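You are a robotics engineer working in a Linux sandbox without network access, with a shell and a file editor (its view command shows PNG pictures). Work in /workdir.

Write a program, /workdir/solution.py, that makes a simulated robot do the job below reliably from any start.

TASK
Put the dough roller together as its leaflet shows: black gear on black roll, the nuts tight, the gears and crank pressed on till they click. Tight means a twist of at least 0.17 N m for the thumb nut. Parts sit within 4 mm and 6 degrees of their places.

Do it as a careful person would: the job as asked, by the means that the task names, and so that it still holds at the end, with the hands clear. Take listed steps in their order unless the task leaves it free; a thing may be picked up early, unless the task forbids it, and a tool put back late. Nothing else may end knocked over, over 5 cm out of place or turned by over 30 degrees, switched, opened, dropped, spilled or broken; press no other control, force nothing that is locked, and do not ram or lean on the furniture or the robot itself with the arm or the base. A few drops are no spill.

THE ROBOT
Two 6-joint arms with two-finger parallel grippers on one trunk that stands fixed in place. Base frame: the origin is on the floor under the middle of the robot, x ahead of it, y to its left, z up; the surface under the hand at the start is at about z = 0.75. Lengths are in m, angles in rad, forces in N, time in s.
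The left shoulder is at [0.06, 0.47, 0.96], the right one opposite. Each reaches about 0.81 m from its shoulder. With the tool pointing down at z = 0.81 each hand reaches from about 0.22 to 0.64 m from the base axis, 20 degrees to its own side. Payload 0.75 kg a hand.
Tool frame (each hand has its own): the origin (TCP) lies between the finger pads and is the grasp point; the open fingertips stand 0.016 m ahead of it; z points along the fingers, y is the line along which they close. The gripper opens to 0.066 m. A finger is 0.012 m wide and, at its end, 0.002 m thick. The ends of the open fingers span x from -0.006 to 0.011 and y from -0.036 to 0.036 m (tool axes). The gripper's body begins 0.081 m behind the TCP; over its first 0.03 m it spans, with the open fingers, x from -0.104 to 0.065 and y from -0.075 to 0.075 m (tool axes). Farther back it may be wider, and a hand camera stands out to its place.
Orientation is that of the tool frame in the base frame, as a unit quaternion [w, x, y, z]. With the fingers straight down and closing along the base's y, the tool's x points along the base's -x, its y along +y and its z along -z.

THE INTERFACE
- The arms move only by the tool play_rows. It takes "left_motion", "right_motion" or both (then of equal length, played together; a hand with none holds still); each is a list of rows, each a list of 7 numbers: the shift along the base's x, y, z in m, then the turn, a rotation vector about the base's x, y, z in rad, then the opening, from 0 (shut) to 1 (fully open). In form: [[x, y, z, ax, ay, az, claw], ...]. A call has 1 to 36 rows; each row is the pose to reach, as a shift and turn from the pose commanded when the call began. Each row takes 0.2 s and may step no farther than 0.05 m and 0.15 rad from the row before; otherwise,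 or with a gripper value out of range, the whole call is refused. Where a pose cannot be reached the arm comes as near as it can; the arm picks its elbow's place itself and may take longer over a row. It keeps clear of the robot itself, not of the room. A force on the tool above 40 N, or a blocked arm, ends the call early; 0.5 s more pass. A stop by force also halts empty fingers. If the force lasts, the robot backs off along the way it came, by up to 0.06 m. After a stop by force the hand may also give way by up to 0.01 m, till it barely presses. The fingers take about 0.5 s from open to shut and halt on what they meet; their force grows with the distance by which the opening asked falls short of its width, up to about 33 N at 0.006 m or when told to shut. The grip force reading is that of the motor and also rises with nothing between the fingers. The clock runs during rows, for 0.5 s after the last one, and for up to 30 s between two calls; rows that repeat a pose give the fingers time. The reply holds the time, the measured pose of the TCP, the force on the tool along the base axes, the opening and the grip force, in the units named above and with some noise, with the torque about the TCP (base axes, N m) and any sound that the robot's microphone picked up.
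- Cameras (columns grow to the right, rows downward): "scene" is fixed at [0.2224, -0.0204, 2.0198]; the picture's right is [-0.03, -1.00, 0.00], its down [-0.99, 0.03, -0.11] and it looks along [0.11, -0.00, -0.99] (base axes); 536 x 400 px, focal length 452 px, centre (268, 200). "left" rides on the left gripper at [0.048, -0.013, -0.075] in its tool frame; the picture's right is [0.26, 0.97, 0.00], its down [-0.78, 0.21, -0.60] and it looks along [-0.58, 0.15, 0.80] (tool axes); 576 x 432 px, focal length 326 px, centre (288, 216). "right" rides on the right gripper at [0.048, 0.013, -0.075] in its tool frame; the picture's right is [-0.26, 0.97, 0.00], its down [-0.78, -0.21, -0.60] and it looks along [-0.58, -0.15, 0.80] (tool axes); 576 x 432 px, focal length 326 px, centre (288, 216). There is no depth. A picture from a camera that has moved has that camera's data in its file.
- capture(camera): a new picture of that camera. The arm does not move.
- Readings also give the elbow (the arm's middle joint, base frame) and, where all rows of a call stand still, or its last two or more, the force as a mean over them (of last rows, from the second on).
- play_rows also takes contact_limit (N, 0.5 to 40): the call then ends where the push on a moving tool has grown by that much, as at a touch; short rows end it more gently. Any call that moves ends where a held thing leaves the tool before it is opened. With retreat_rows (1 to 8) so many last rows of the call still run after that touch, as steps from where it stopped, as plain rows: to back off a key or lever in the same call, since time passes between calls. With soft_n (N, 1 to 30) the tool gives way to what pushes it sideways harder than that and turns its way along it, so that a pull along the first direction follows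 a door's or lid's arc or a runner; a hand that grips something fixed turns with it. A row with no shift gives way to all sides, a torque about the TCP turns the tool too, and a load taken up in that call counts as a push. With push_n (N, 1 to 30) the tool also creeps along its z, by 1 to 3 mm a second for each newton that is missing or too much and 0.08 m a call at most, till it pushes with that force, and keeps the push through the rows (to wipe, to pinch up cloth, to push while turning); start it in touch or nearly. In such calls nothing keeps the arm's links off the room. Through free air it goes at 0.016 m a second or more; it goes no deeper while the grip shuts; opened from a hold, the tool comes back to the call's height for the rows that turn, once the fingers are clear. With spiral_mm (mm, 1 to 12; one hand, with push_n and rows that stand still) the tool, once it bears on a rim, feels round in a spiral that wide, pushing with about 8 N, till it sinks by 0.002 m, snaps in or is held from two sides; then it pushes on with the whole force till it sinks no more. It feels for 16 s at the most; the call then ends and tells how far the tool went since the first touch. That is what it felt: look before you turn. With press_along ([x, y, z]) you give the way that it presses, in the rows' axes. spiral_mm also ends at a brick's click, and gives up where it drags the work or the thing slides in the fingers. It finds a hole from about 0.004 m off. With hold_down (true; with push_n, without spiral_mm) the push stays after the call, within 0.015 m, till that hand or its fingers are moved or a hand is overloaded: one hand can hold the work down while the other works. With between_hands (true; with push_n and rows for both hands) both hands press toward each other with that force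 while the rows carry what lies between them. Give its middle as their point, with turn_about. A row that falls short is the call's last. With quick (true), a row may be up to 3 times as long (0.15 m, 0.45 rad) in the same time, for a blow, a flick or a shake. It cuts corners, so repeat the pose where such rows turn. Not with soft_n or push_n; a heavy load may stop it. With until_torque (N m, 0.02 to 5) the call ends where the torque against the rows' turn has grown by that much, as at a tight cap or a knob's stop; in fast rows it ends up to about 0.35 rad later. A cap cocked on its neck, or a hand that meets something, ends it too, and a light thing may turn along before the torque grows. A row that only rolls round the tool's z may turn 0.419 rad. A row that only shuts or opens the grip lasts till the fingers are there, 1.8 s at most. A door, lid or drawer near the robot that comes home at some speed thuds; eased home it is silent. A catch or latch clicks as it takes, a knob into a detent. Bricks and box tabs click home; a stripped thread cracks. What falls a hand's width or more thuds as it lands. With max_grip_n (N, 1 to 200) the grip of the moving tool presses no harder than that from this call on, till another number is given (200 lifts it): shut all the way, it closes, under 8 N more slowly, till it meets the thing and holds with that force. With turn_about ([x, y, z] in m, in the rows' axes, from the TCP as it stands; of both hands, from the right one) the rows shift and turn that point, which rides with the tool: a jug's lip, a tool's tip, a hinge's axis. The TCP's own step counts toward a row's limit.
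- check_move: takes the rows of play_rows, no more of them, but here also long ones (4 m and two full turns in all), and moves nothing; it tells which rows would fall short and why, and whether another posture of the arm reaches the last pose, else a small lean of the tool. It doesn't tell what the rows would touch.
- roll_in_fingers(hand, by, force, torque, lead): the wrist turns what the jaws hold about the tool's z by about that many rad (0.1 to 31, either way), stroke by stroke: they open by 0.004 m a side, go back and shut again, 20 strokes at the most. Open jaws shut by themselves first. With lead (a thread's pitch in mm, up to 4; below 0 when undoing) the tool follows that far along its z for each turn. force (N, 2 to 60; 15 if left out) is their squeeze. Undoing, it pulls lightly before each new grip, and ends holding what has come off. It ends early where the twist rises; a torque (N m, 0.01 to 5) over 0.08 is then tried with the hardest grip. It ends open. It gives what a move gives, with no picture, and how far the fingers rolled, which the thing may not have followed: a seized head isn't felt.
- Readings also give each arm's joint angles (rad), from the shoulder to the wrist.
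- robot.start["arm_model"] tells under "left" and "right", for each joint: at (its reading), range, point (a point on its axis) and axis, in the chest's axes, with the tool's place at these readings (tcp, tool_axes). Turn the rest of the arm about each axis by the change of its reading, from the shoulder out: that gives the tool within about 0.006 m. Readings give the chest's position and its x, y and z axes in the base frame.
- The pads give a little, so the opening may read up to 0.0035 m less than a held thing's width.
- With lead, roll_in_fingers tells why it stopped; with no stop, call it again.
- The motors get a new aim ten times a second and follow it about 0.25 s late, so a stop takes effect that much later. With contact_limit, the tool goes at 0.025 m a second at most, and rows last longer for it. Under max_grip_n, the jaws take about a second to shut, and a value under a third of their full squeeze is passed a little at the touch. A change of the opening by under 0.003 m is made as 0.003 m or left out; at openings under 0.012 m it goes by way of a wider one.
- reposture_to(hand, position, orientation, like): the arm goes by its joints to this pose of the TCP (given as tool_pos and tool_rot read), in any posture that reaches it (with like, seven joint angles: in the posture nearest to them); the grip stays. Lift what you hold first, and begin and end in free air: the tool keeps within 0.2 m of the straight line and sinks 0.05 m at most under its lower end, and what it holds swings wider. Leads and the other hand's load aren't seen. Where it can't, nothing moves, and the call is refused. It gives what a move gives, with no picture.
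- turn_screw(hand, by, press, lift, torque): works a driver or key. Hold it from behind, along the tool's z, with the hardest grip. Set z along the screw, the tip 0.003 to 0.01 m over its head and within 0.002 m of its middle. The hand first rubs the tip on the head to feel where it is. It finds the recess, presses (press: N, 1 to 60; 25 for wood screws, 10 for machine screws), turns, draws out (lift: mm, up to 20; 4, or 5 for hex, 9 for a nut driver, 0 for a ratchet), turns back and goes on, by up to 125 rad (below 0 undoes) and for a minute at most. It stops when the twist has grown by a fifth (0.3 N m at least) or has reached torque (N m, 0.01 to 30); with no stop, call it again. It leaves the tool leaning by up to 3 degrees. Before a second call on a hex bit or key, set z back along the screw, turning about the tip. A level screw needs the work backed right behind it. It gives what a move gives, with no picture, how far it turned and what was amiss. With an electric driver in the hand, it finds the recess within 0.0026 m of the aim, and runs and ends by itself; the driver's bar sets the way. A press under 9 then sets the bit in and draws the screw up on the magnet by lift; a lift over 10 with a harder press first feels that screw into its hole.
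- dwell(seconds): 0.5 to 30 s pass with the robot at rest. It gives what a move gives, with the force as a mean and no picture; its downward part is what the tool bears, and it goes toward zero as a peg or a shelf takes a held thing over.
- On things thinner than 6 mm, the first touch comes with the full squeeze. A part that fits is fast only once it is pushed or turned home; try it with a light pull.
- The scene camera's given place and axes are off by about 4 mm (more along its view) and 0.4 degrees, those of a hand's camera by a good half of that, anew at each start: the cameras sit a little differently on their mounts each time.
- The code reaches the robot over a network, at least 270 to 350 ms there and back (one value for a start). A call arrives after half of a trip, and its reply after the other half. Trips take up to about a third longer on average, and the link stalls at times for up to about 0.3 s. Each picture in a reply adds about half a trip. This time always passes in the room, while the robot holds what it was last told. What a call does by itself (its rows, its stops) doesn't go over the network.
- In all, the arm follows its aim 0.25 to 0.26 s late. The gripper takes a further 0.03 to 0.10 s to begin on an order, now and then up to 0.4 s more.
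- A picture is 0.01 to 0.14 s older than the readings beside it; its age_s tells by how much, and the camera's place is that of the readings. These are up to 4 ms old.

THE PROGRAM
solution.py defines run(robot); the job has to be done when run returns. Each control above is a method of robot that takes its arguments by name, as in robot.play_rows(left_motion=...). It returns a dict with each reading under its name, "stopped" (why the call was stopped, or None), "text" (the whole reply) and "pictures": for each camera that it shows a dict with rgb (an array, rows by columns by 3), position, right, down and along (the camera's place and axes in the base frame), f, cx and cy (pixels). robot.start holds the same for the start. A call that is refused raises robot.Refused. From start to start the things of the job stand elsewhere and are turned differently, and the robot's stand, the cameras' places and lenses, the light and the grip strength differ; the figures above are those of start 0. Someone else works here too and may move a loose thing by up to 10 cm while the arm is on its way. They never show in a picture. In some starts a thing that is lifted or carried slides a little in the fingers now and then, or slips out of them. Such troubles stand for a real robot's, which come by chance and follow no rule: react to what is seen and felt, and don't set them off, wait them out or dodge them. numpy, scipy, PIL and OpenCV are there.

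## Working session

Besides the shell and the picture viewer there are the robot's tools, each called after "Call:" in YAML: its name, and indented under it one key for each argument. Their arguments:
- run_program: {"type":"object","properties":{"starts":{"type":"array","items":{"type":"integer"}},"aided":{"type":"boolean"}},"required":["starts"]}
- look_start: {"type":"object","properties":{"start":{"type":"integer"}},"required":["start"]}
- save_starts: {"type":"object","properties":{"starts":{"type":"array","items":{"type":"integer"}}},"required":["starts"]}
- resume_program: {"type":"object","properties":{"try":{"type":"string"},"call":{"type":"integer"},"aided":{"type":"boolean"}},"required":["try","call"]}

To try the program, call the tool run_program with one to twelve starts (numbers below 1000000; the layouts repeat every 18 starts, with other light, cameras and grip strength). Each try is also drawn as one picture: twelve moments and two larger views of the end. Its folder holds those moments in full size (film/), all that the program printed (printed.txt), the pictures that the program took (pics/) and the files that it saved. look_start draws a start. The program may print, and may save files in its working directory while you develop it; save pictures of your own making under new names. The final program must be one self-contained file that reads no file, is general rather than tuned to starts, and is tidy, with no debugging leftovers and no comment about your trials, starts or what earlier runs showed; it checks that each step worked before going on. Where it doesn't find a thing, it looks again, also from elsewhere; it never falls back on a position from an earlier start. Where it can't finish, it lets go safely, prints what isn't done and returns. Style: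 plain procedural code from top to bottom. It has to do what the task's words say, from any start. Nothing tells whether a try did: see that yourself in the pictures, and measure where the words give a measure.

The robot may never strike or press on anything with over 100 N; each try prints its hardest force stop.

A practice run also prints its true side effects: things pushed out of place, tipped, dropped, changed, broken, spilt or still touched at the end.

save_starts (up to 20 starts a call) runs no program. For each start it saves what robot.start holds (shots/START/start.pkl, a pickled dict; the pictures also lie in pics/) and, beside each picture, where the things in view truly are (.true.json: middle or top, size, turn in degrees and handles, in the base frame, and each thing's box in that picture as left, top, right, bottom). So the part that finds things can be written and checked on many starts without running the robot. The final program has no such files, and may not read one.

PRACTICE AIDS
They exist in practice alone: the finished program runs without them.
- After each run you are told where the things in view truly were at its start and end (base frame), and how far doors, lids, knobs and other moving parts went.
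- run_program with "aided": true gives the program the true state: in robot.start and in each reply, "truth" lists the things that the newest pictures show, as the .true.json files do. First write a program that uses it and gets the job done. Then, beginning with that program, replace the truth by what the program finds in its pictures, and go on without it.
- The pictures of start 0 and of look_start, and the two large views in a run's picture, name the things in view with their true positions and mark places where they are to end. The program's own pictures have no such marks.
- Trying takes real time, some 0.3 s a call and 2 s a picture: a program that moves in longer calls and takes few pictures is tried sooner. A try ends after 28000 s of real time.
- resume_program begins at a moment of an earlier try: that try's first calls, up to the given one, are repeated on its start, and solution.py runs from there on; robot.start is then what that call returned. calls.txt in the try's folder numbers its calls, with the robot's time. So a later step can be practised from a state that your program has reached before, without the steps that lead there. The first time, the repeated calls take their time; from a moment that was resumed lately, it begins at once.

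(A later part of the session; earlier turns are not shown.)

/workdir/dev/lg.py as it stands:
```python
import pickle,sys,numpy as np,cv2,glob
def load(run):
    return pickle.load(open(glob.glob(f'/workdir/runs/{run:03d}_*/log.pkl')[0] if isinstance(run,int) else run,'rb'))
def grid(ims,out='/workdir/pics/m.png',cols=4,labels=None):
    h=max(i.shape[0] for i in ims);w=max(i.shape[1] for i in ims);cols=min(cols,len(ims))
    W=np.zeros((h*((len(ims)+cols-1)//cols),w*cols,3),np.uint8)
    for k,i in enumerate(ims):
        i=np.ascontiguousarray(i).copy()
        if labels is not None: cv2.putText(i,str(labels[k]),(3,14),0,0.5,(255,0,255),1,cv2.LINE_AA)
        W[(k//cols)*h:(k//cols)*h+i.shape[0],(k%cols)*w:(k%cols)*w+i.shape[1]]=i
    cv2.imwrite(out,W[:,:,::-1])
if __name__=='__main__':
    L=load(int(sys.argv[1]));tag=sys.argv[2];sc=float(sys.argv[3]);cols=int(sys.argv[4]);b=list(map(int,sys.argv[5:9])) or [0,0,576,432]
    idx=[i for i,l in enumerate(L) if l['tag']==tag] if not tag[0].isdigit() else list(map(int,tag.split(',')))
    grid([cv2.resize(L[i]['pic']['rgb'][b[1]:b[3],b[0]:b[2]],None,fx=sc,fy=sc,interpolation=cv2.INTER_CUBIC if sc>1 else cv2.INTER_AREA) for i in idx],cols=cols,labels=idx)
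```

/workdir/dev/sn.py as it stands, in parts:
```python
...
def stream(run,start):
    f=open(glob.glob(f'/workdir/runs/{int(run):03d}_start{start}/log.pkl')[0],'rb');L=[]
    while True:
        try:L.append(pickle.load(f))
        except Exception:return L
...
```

```bash
cd /workdir && cp -r src bak/src_c9a && ls; ls tries 2>/dev/null | tail -20; cat dev/tr.sh dev/tw.sh dev/en.py dev/w12.py
```

```text
__pycache__
bak
build.sh
dev
list_truth.py
list_truth2.py
pics
runs
shots
solution.py
src
start0
truth.txt
#!/bin/bash
# tr.sh RUN START [pattern] [width]: compact trace
f=$(printf "/workdir/runs/%03d_start%s/trace.txt" $1 $2)
grep -E "${3:-PLAN|SETBACK|STEP|  seat|Traceback|Error|jammed}" $f | sed -E 's/ cpu[0-9]+ p[0-9]+//; s/ +/ /g; s/\[ /[/g; s/array//g; s/-0\. /0 /g' | cut -c1-${4:-170}
#!/bin/bash
# tw.sh RUN START a b [exclude regex] [width]: trace window
f=$(printf "/workdir/runs/%03d_start%s/trace.txt" $1 $2)
awk -F'[][ ]' -v a=$3 -v b=$4 '$2>=a && $2<=b' $f | sed -E 's/ [0-9]+s cpu[0-9]+ p[0-9]+//; s/ +/ /g; s/\[ /[/g; s/array//g; s/-0\. /0 /g; s/([0-9]\.[0-9])[0-9]+( |\])/\1\2/g' | grep -vE "${5:-line_up}" | cut -c1-${6:-150}
# en.py RUN starts.. : entry attempts per step
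import sys,re
for s in sys.argv[2:]:
    out=[];cur=None
    for l in open(f'/workdir/runs/{int(sys.argv[1]):03d}_start{s}/trace.txt'):
        t=l.split('] ',1)[-1].strip();c=l[1:].split(' ')[0]
        if t.startswith('PLAN'): cur=[c+' '+re.match(r'PLAN ([a-z ]+)',t).group(1).replace(' inf','').strip()[:7]];out.append(cur)
        elif cur is None: continue
        elif t.startswith('entry'): cur.append(str(round(float(re.search(r'\] (-?[\d.]+)',t).group(1)))))
        elif t.startswith('second look'): cur.append('L'+t.split()[2])
        elif t.startswith('jammed'): cur.append('J'+t.split()[1])
        elif t.startswith('SETBACK'): cur.append('S!')
        elif 'NOT DONE' in t: cur.append('ND')
    print(s,'; '.join(' '.join(o[:14]) for o in out if len(o)>2), '| clean', sum(len(o)==2 for o in out))
exec(open('dev/lib.py').read());LOUD[0]=0
def at(run,s,c): 
    L=[l for l in stream(run,s) if 'state' in l and l.get('call',1e9)<=c];p=[l for l in L if 'pic' in l]
    S={}
    for h in ('left','right'):
        l=[l for l in p if l['cam']==h][2];v=view_at(l);S[h]=dict(v,image=None)
    enter_state(L[-1] if c<1e8 else stream(run,s)[-1])
    for h in S: ARMS[h]['sample view']=S[h]
def why(arm,thing):
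    points=marks_of(thing);spot=points.mean(0);radius=norm(points-spot).max()
    a=viewpoints(arm,spot,(0.11+0.8*radius,0.16+1.6*radius),(32,82),-1,1600)
    c=clearance(arm,a,OPEN,obstacles()[::4]) if len(a) else np.zeros(0)
    ok=a[c>0.016]
    print(thing['shape']['name'],arm['hand'],spot,'reachable',len(a),'clear',len(ok),'routes',[route(arm,q,OPEN) is not None for q in ok[:3]],'own clearance',clearance(arm,arm['q'],OPEN,obstacles())*1000)
if __name__=='__main__':
  for s,name in ((0,'nut'),(8,'nut'),(6,'crank')):
    at(19,s,1e9);t=min([t for t in things_named(name) if t['state']=='loose'],key=lambda t:norm(middle_of(t)-(0.28,0,0.76)))
    print(s,[a['q'] for a in ARMS.values()])
    for arm in ARMS.values(): why(arm,t)
  for s,c in ((4,199),(4,780),(5,454),(6,201),(6,879)):
    at(19,s,c);arm=[a for a in ARMS.values() if a['held']][0];why(other_arm(arm),arm['held'])
```

```bash
cd /workdir && cat > /tmp/a.py <<'E'
import sys;sys.path.insert(0,'dev');from sn import stream
import numpy as np;np.set_printoptions(precision=1,suppress=True,linewidth=170)
for s in (0,2,5,6):
    L=[l for l in stream(19,s) if l.get('tag')=='ready']
    for h,a in L[0]['state']['arms'].items(): print(s,h,L[0]['call'],a['calibration'][6:12]*1000,a['calibration'][12:18]*1000)
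E
python3 /tmp/a.py; python3 dev/en.py 19 0 1 2 3 4 5 6 8; for s in 0 2 4 5 6; do echo "== $s"; dev/tr.sh 19 $s 'PLAN|DRAG' 60 | awk '{print $2,$3,$4,$5,$6}' | tr '\n' ';' | cut -c1-900; echo; done
```

```text
0 left 163 [ 0.   0.  -1.3  3.7 -2.3 -0.8] [ 0.  -0.1  0.1 -0.8 -0.5 -0.9]
0 right 163 [ 0.   0.6  1.9 -0.9 -2.5  2.7] [ 0.  -0.2  0.1  0.9 -0.2  3. ]
2 left 148 [ 0.  -0.   0.4 -1.  -1.  -2.1] [ 0.   0.  -0.1 -0.5 -0.1 -2.3]
2 right 148 [ 0.  -0.4 -0.9  2.3  5.3 -0.7] [ 0.   0.2 -0.2 -0.7 -0.5 -1.2]
5 left 119 [ 0.   0.3 -1.9 -5.6 -7.2 -2.1] [ 0.  -0.2  0.3  1.   1.8 -2.6]
5 right 119 [ 0.   0.7 -2.  -0.1  4.   0.4] [ 0.  -0.4  0.4  0.7  0.3  0.8]
6 left 128 [ 0.   0.8 -0.5 -1.1 -8.3  0.1] [ 0.  -0.4  0.1 -0.7  2.8  0.4]
6 right 128 [ 0.   0.7 -1.3 -3.5 -2.2 -1. ] [ 0.  -0.4  0.2  0.4  1.6 -1. ]
0 167 tray 5 L0.33 5 6 5 4 0; 300 block 6 L0.66 -1; 471 bar 6 L0.69 1; 518 nut 3 L0.47 4 5 7 6 6 5 5 6 8 7 6; 707 nut -1 ND | clean 4
1  | clean 3
2 152 tray 2 ND; 427 bar 7 L0.65 6 6 0; 611 nut 0 S!; 687 nut 7 L0.0 6 10 11 11 11 10 10 11 12 11 11; 944 nut 4 L0.0 11 6 3 5 S!; 1089 nut 9 L0.0 7 9 8 9 8 8 7 7 7 11 12; 1386 nut 9 L0.0 14 12 11 11 12 10 11 11 11 12 12; 1687 nut 9 L0.0 6 7 6 9 10 8 9 9 9 10 11; 1891 nut 8 L0.0 8 9 9 10 9 10 8 9 9 10 11; 2070 nut 6 L0.0 3 6 7 6 6 7 9 8 8 8 8; 2510 nut 8 L0.0 7 7 8 7 5 10 10 9 9 9 9; 2704 nut 10 L0.0 S!; 2763 nut 4 L0.0 5 5 5 5 4 4 4 5 5 5 5; 2893 nut 7 L0.0 4 5 5 5 5 5 4 6 8 5 5; 3141 cover -1 5 L0.62 6 5 -1 J4.1 3 J9.4 3 J10.3 S!; 3261 cover 1 1 J7.2 1 J6.3 1 | clean 11
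3 233 tray -1 J3.5 1 ND | clean 2
4 161 block 4 L0.0 0 J18.7 0 J16.9 5 L0.0 6 6 5 6 6; 535 drive r 5 L0.66 -2; 584 bar 8 L0.7 -2; 756 nut 8 L0.0 1 | clean 5
5 146 tray 2 ND; 211 block 6 L0.61 4 6 6 6 5 6 7 7 4 3 5; 431 block 7 L0.0 7 6 7 0; 627 bar 5 L0.7 5 5 5 5 5 2; 1056 nut 4 L0.0 0; 1256 cover -1 4 L0.7 5 4 5 4 4 6 -1 J4.0 6 L0.8; 1502 guard 3 J20.6 3 L0.61 3 4 4 4 4 3 4 4 4; 1697 guard 2 J5.1 3 L0.58 0 | clean 15
6 176 block 7 L0.0 -2; 444 nut 5 L0.0 0; 545 nut 6 L0.0 6 5 6 6 5 0 ND; 847 nut 8 L0.0 2; 982 nut 2 ND; 1244 cover 0 4 L0.72 4 4 5 4 2 J8.7 0 J6.1 0; 1378 crank 2 ND | clean 10
8 152 tray 2 ND; 192 tray 6 L0.75 -2 ND; 641 bar 5 L0.71 5 -1 | clean 9
== 0
488s] PLAN tray 1.2 right;683s] PLAN block 0.0 left;769s] PLAN block -0.0 right;886s] PLAN idler roll 0.3;957s] PLAN drive roll 0.7;1057s] PLAN bar 0.0 right;1127s] PLAN bar 0.5 right;1232s] PLAN nut 0.1 right;1595s] PLAN nut 0.1 right;1761s] PLAN nut 0.3 right;1812s] PLAN nut 3.1 right;

== 2
435s] PLAN tray 1.3 right;514s] PLAN tray 1.4 right;568s] PLAN block -0.0 right;639s] PLAN block 0.6 right;740s] PLAN idler roll 0.3;803s] PLAN drive roll 0.7;884s] PLAN bar 0.0 right;1006s] PLAN bar 0.0 right;1138s] PLAN bar 0.6 right;1232s] PLAN nut 0.1 right;1386s] PLAN nut 0.1 right;1553s] PLAN nut 0.3 right;1989s] PLAN nut 0.3 right;2203s] PLAN nut 4.2 right;2271s] PLAN nut 1.1 right;2794s] PLAN nut 1.1 right;3311s] PLAN nut 1.1 right;3665s] PLAN nut 1.1 right;3985s] PLAN nut 1.1 right;4979s] PLAN nut 4.4 right;5061s] PLAN nut 1.3 right;5406s] PLAN nut 1.3 right;5541s] PLAN nut 1.3 right;5774s] PLAN nut 1.3 right;6021s] PLAN black gear 1.1;6108s] PLAN white gear 1.3;6144s] PLAN white gear 1.4;6239s] PLAN cover 0.0 right;6481s] PLAN cover 0.0 right;

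== 4
374s] PLAN tray 1.2 right;459s] PLAN block 0.0 right;790s] PLAN block inf ;790s] DRAG block 35 [-99.71;866s] PLAN block inf ;866s] DRAG block 33 [-92.92;951s] PLAN block inf ;951s] DRAG block 33 [-85.71;1036s] PLAN block inf ;1036s] DRAG block 32 [-79.79;1087s] PLAN block 5.1 right;1144s] PLAN block 0.5 right;1244s] PLAN idler roll 0.3;1322s] PLAN drive roll 0.7;1428s] PLAN bar 0.0 right;1553s] PLAN bar 0.7 right;1635s] PLAN nut 0.2 right;1799s] PLAN nut 0.2 right;2000s] PLAN nut 3.2 right;

== 5
362s] PLAN tray 5.2 right;416s] PLAN tray 1.2 right;473s] PLAN tray 1.3 left;548s] PLAN block 0.0 left;876s] PLAN block 0.0 right;971s] PLAN block 0.0 left;1107s] PLAN idler roll 0.3;1189s] PLAN drive roll 0.7;1292s] PLAN bar 0.0 right;1359s] PLAN bar 0.4 right;1566s] PLAN nut 0.1 right;1732s] PLAN nut 0.2 right;1911s] PLAN nut 4.1 right;1982s] PLAN nut 0.0 left;2199s] PLAN nut 4.6 right;2270s] PLAN nut 0.1 left;2462s] PLAN black gear 0.9;2560s] PLAN white gear 0.5;2665s] PLAN cover 0.0 right;3060s] PLAN crank 3.1 right;3148s] PLAN guard 2.6 left;3474s] PLAN guard 7.8 left;3510s] PLAN guard 3.0 left;3670s] PLAN chute 4.8 left;3732s] PLAN chute 4.0 left;3732s] DRAG chute 9 [-15.39;3813s] PLAN chute 3.8 left;3872s] PLAN chute 0.4 left;3872s] DRAG chute 7 [24.49;3910s] PLAN chute 0.4 left;3951s] PLAN chute 0.5 left;

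== 6
408s] PLAN tray 1.3 right;510s] PLAN block 0.0 right;609s] PLAN block 0.5 right;690s] PLAN idler roll 0.3;769s] PLAN drive roll 0.7;865s] PLAN bar 0.0 right;925s] PLAN bar inf ;989s] PLAN bar 0.7 right;1091s] PLAN nut 0.1 right;1302s] PLAN nut 0.1 right;1556s] PLAN nut 0.3 right;1627s] PLAN nut 11.7 right;1725s] PLAN nut 11.6 right;1791s] PLAN nut 11.6 right;1864s] PLAN nut 11.6 right;1925s] PLAN nut 7.3 left;1999s] PLAN nut 3.6 left;2060s] PLAN nut 0.1 left;2286s] PLAN nut 6.4 right;2344s] PLAN nut 0.1 left;2573s] PLAN nut 0.3 left;2638s] PLAN black gear 1.0;2731s] PLAN white gear 0.5;2851s] PLAN cover 0.0 right;3077s] PLAN crank 2.4 right;3111s] PLAN crank 2.4 right;3437s] PLAN crank 1.9 right;
```

```bash
cd /workdir && cat > /tmp/a.py <<'E'
import re,numpy as np
for s in (0,1,2,3,4,5,6,8):
    cur='';prev=None
    for l in open(f'runs/019_start{s}/trace.txt'):
        t=l.split('] ',1)[-1].strip();c=l[1:].split(' ')[0]
        if t.startswith('PLAN'): cur=' '.join(t.split()[1:3]);prev=None
        if t.startswith('held'):
            n=[float(x) for x in re.findall(r'-?\d+\.?\d*',t)]
            a,b=n[0],n[1];sl=np.array(n[10:16])
            if b>a+0.08 or (prev and max(a,b)<prev-0.15): print(s,c,cur,prev,a,b,sl.round(0).astype(int),n[-1])
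            prev=max(a,b)
E
python3 /tmp/a.py | cut -c1-100 | head -70
```

```text
0 100  0.67 0.4 0.45 [ 1 -1  0  1  7  0] 22.6
1 145 tray 5.0 0.36 0.3 0.65 [-3  2 -2 -6 -3  4] 2.0
2 400 bar 0.0 0.64 0.17 0.5 [ 2  0 -5  4  6  9] 15.3
2 403 bar 0.0 0.5 0.16 0.32 [ 0 -2  3  2 -8 -7] 13.0
2 734 nut 0.3 0.57 0.46 0.55 [ 4 -1 -6  1 10  0] 24.3
2 972 nut 0.3 0.57 0.3 0.39 [ 2  0 -5  1  3  0] 24.3
2 999 nut 0.3 0.54 0.25 0.38 [ 1  0 -5  0  7  0] 24.5
2 1021 nut 0.3 0.47 0.27 0.41 [ -1   0  -5   4 -19  -1] 24.3
2 1031 nut 0.3 0.41 0.19 0.47 [-2 -1  3 -3 -9 -1] 23.0
2 1041 nut 0.3 0.47 0.08 0.37 [  1   0   8   1 -19   0] 22.5
2 1208 nut 1.1 0.43 0.2 0.31 [ 3  0 -6  1  6  0] 22.7
2 1399 nut 1.1 None 0.54 0.63 [1 0 2 0 5 0] 24.1
2 1426 nut 1.1 0.41 0.3 0.44 [ 1  0 -4  1  8  0] 22.7
2 1743 nut 1.1 0.39 0.2 0.43 [ 0  0 -4  1  4  0] 22.7
2 1989 nut 1.1 0.42 0.36 0.45 [ 0  0 -1  0  4  0] 22.7
2 2096 nut 1.1 0.59 0.47 0.55 [ 1  0 -4  1  1  0] 24.3
2 2111 nut 1.1 0.58 0.21 0.39 [ 1  0 -6  1  2  0] 23.9
2 2142 nut 1.1 0.59 0.48 0.59 [ 0  0 -2  0  5  0] 23.0
2 2173 nut 1.1 0.57 0.37 0.59 [-1  0 -1  0  3  0] 22.9
2 2182 nut 1.1 0.59 0.33 0.56 [-2  0  0  0  3  0] 23.0
2 2194 nut 1.1 0.56 0.47 0.56 [-1  0  0  1  2  0] 22.9
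2 2226 nut 1.1 0.53 0.44 0.53 [1 0 1 0 2 0] 23.0
2 2605 nut 1.3 0.3 0.18 0.27 [ 6  0 -7  1 10 -1] 22.7
2 2638 nut 1.3 0.28 0.18 0.28 [ 6  0 -8 -4 18 -1] 22.5
2 2717 nut 1.3 None 0.29 0.42 [ 3  0 -3 -1 18  0] 23.0
2 2726 nut 1.3 0.36 0.28 0.38 [ 2  0 -1 -1 -8  1] 22.7
2 3173 cover 0.0 0.63 0.47 0.66 [-30  -6   2   3 -17   0] 11.2
2 3178 cover 0.0 0.66 0.4 0.74 [-4  3 -6 -1 -1  0] 11.3
2 3217 cover 0.0 0.71 0.37 0.77 [-11  -8  -1   4  -5   1] 11.3
2 3303 cover 0.0 0.65 0.41 0.73 [-30  -4   1   2 -17   0] 11.2
2 3310 cover 0.0 0.73 0.43 0.76 [ 5 -2  4  1  4  1] 11.3
3 109  0.85 0.66 0.67 [1 0 0 0 0 0] 22.7
3 246 tray 1.2 0.43 0.37 0.65 [ 0  0 -3  1 -3  2] 2.0
4 75  None 0.72 0.8 [ 1  0 -1  2  0  0] 57.8
4 135 tray 1.2 0.54 0.33 0.44 [-1 -2 -2  2  1 -2] 1.9
4 176 block 0.0 0.72 0.4 0.45 [ -3   0   0   0 -11  -1] 22.6
4 214 block 0.0 0.39 0.32 0.41 [ 5  0 -3 -1 14  1] 22.6
4 270 block 0.0 0.34 0.26 0.4 [ 4  0  1  1 11  0] 22.8
4 280 block 0.0 0.4 0.32 0.58 [ 3  0  4 -1  7  0] 22.8
4 564 drive roll 0.66 0.54 0.67 [ 0  0  0  0 -2  0] 29.3
5 135 tray 5.2 None 0.23 0.59 [ -1   3 -12  -5   2   4] 1.9
5 334 block 0.0 0.65 0.59 0.68 [-1  0  0  0 -3  0] 22.8
5 360 block 0.0 0.7 0.6 0.68 [-2  1  0 -2 -5  0] 22.8
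5 639 bar 0.4 0.73 0.55 0.54 [1 0 0 2 1 1] 14.9
5 1165 black gear None 0.27 0.63 [-3  0 -1  0  1  0] 18.5
5 1280 cover 0.0 0.63 0.4 0.66 [-27   4  -3  -3 -16  -1] 10.8
5 1371 cover 0.0 0.66 0.48 0.66 [-2 -6 -6  3 -1  1] 10.8
5 1421 cover 0.0 0.7 0.55 0.68 [  0 -12   1   6   0   2] 10.8
5 1515 guard 2.6 None 0.68 0.81 [ 0  1  0  2  0 -1] 57.6
5 1548 guard 2.6 0.75 0.29 0.8 [-1  0  0  1 -9 -1] 57.4
5 1553 guard 2.6 0.8 0.35 0.84 [ 0  0  0  2 -7  0] 57.1
5 1588 guard 2.6 0.83 0.63 0.85 [ 0  0  0  1 -3  0] 56.9
5 1708 guard 3.0 None 0.43 0.71 [ 1 -1 -3 -3  0 -1] 57.4
5 1733 guard 3.0 0.76 0.58 0.74 [ 1 -1  1 -3  0 -2] 55.9
5 1843 chute 3.8 None 0.49 0.81 [2 0 1 0 0 0] 2.2
6 144 tray 1.3 None 0.34 0.43 [-1 -2 -1  2  6  0] 1.9
6 416 bar 0.7 None 0.72 0.8 [-1  0 -1  0 -2  0] 39.1
6 419 bar 0.7 0.8 0.5 0.55 [0 0 3 0 9 0] 39.1
6 770 nut 11.6 None 0.56 0.67 [-2  0 -1  0  2  0] 23.9
6 996 nut 0.1 None 0.56 0.68 [1 0 1 0 5 0] 23.9
6 1117 nut 0.3 None 0.42 0.52 [-1  0 -1  3 -5  0] 24.2
6 1149 black gear 0.69 0.48 0.51 [-1  0  1  0  2 -1] 18.9
6 1253 cover 0.0 None 0.33 0.65 [ 3  0 11  0  1  1] 10.9
6 1273 cover 0.0 0.64 0.48 0.7 [-26   1   2   0 -15  -1] 10.9
6 1294 cover 0.0 0.61 0.5 0.71 [-4 -8 -3  4  0  1] 10.9
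8 83  0.62 0.32 0.58 [3 0 3 1 0 0] 22.7
8 164 tray 1.2 0.44 0.3 0.45 [ 1 -3 -3  4  9  0] 2.1
8 279 tray 1.2 None 0.41 0.55 [ 0  2  1 -1  3  0] 2.1
8 558 drive roll 0.8 0.6 0.6 [ 1  2  0  0 -3  1] 29.3
8 706 nut 0.1 None 0.57 0.69 [ 0  0  1 -1  4  0] 23.8
```

```bash
cd /workdir && cat > /tmp/a.py <<'E'
exec(open('dev/lib.py').read())
np.set_printoptions(precision=2,suppress=True,linewidth=170)
for s in (0,5,6):
    L=[l for l in stream(19,s) if 'pic' in l and l['cam']!='scene']
    for tag in ('hover','visit','approach'):
        for h in ('left','right'):
            M=[l for l in L if tag in l['where'] and l['cam']==h]
            if not M: continue
            F=np.array([np.r_[l['read'][h+'_contact_force'],l['read'][h+'_torque']] for l in M])
            print(s,tag,h,len(F),F.mean(0),F.std(0))
l=[l for l in L if 'hover' in l['where']][5];print(l['read']['text'])
E
python3 /tmp/a.py
```

```text
0 hover left 7 [ 0.41 -0.56 -2.84 -0.01  0.    0.02] [1.18 1.8  0.68 0.05 0.04 0.04]
0 hover right 36 [ 0.44  0.3  -0.73 -0.01  0.03  0.  ] [1.72 2.18 0.87 0.06 0.06 0.02]
0 visit left 29 [ 0.18  0.08 -0.35 -0.   -0.   -0.  ] [2.1  1.61 0.76 0.04 0.05 0.04]
0 visit right 41 [-0.18 -0.09 -0.35  0.    0.   -0.01] [1.75 1.55 0.76 0.05 0.06 0.05]
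0 approach left 8 [ 0.31  0.46 -0.21  0.01  0.02 -0.02] [1.34 1.26 0.53 0.05 0.06 0.04]
0 approach right 20 [ 0.29  0.28 -0.5  -0.01 -0.01  0.  ] [1.62 0.81 0.6  0.05 0.06 0.03]
5 hover left 70 [ 0.16 -0.01 -1.53  0.    0.02 -0.01] [1.64 2.44 0.81 0.05 0.05 0.04]
5 hover right 43 [ 0.28 -0.27 -0.98 -0.05  0.01  0.01] [1.52 2.28 0.96 0.09 0.06 0.04]
5 visit left 66 [ 0.11 -0.1  -0.12  0.01  0.01 -0.  ] [2.54 2.34 0.93 0.05 0.05 0.04]
5 visit right 59 [ 0.16 -0.03 -0.3  -0.01 -0.01 -0.01] [1.69 1.12 0.71 0.04 0.06 0.04]
5 approach left 30 [-0.22  0.15 -0.21  0.01 -0.   -0.  ] [2.82 2.01 0.59 0.04 0.06 0.02]
5 approach right 26 [-0.17 -0.08 -0.42  0.    0.01  0.  ] [2.58 0.75 0.86 0.03 0.07 0.04]
6 hover left 10 [-0.5   1.05 -1.65 -0.   -0.01  0.01] [2.24 2.15 1.32 0.04 0.04 0.05]
6 hover right 45 [ 0.44  0.23 -0.82 -0.01  0.01 -0.01] [1.89 2.21 0.98 0.05 0.06 0.03]
6 visit left 48 [-0.37  0.53 -0.84 -0.01 -0.01 -0.01] [2.69 2.49 1.07 0.04 0.06 0.03]
6 visit right 115 [-0.27 -0.12 -0.25  0.   -0.    0.  ] [2.01 1.65 0.85 0.05 0.06 0.04]
6 approach left 14 [-0.36  0.24 -0.3  -0.01 -0.03 -0.  ] [2.14 2.03 0.48 0.03 0.06 0.03]
6 approach right 42 [-0.39 -0.04 -0.3  -0.01  0.01 -0.01] [2.22 1.31 0.6  0.04 0.06 0.04]
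clock: 555.8
left_tool_pos: [0.2471, 0.4508, 1.0994]
left_tool_rot: [0.017, 0.025, 0.999, 0.043]
left_contact_force: [0.6, -0.2, -0.2]
left_torque: [-0.01, 0.01, 0.04]
left_gripper_width: 0.066
left_grasp_force: 0.1
left_joint angles: [0.197, -0.569, 0.0, 1.96, -0.093, 1.731, 0.131]
left_elbow: [-0.049, 0.4919, 1.2451]
right_tool_pos: [0.403, -0.0546, 0.8685]
right_tool_rot: [0.003, 1.0, 0.004, 0.024]
right_contact_force: [0.4, 1.0, -2.7]
right_torque: [0.03, 0.04, -0.01]
right_gripper_width: 0.0226
right_grasp_force: 33.3
right_joint angles: [0.897, 0.726, 0.0, 1.103, -0.044, 1.288, -2.243]
right_elbow: [0.2121, -0.2802, 1.1449]
right joints allow a turn about the tool's z of: [5.236, -0.698]
chest position: [-0.0001, 0.0, 0.96]
chest axes: [[1.0, 0.0, 0.0], [0.0, 1.0, 0.0], [0.0, 0.0, 1.0]]
```

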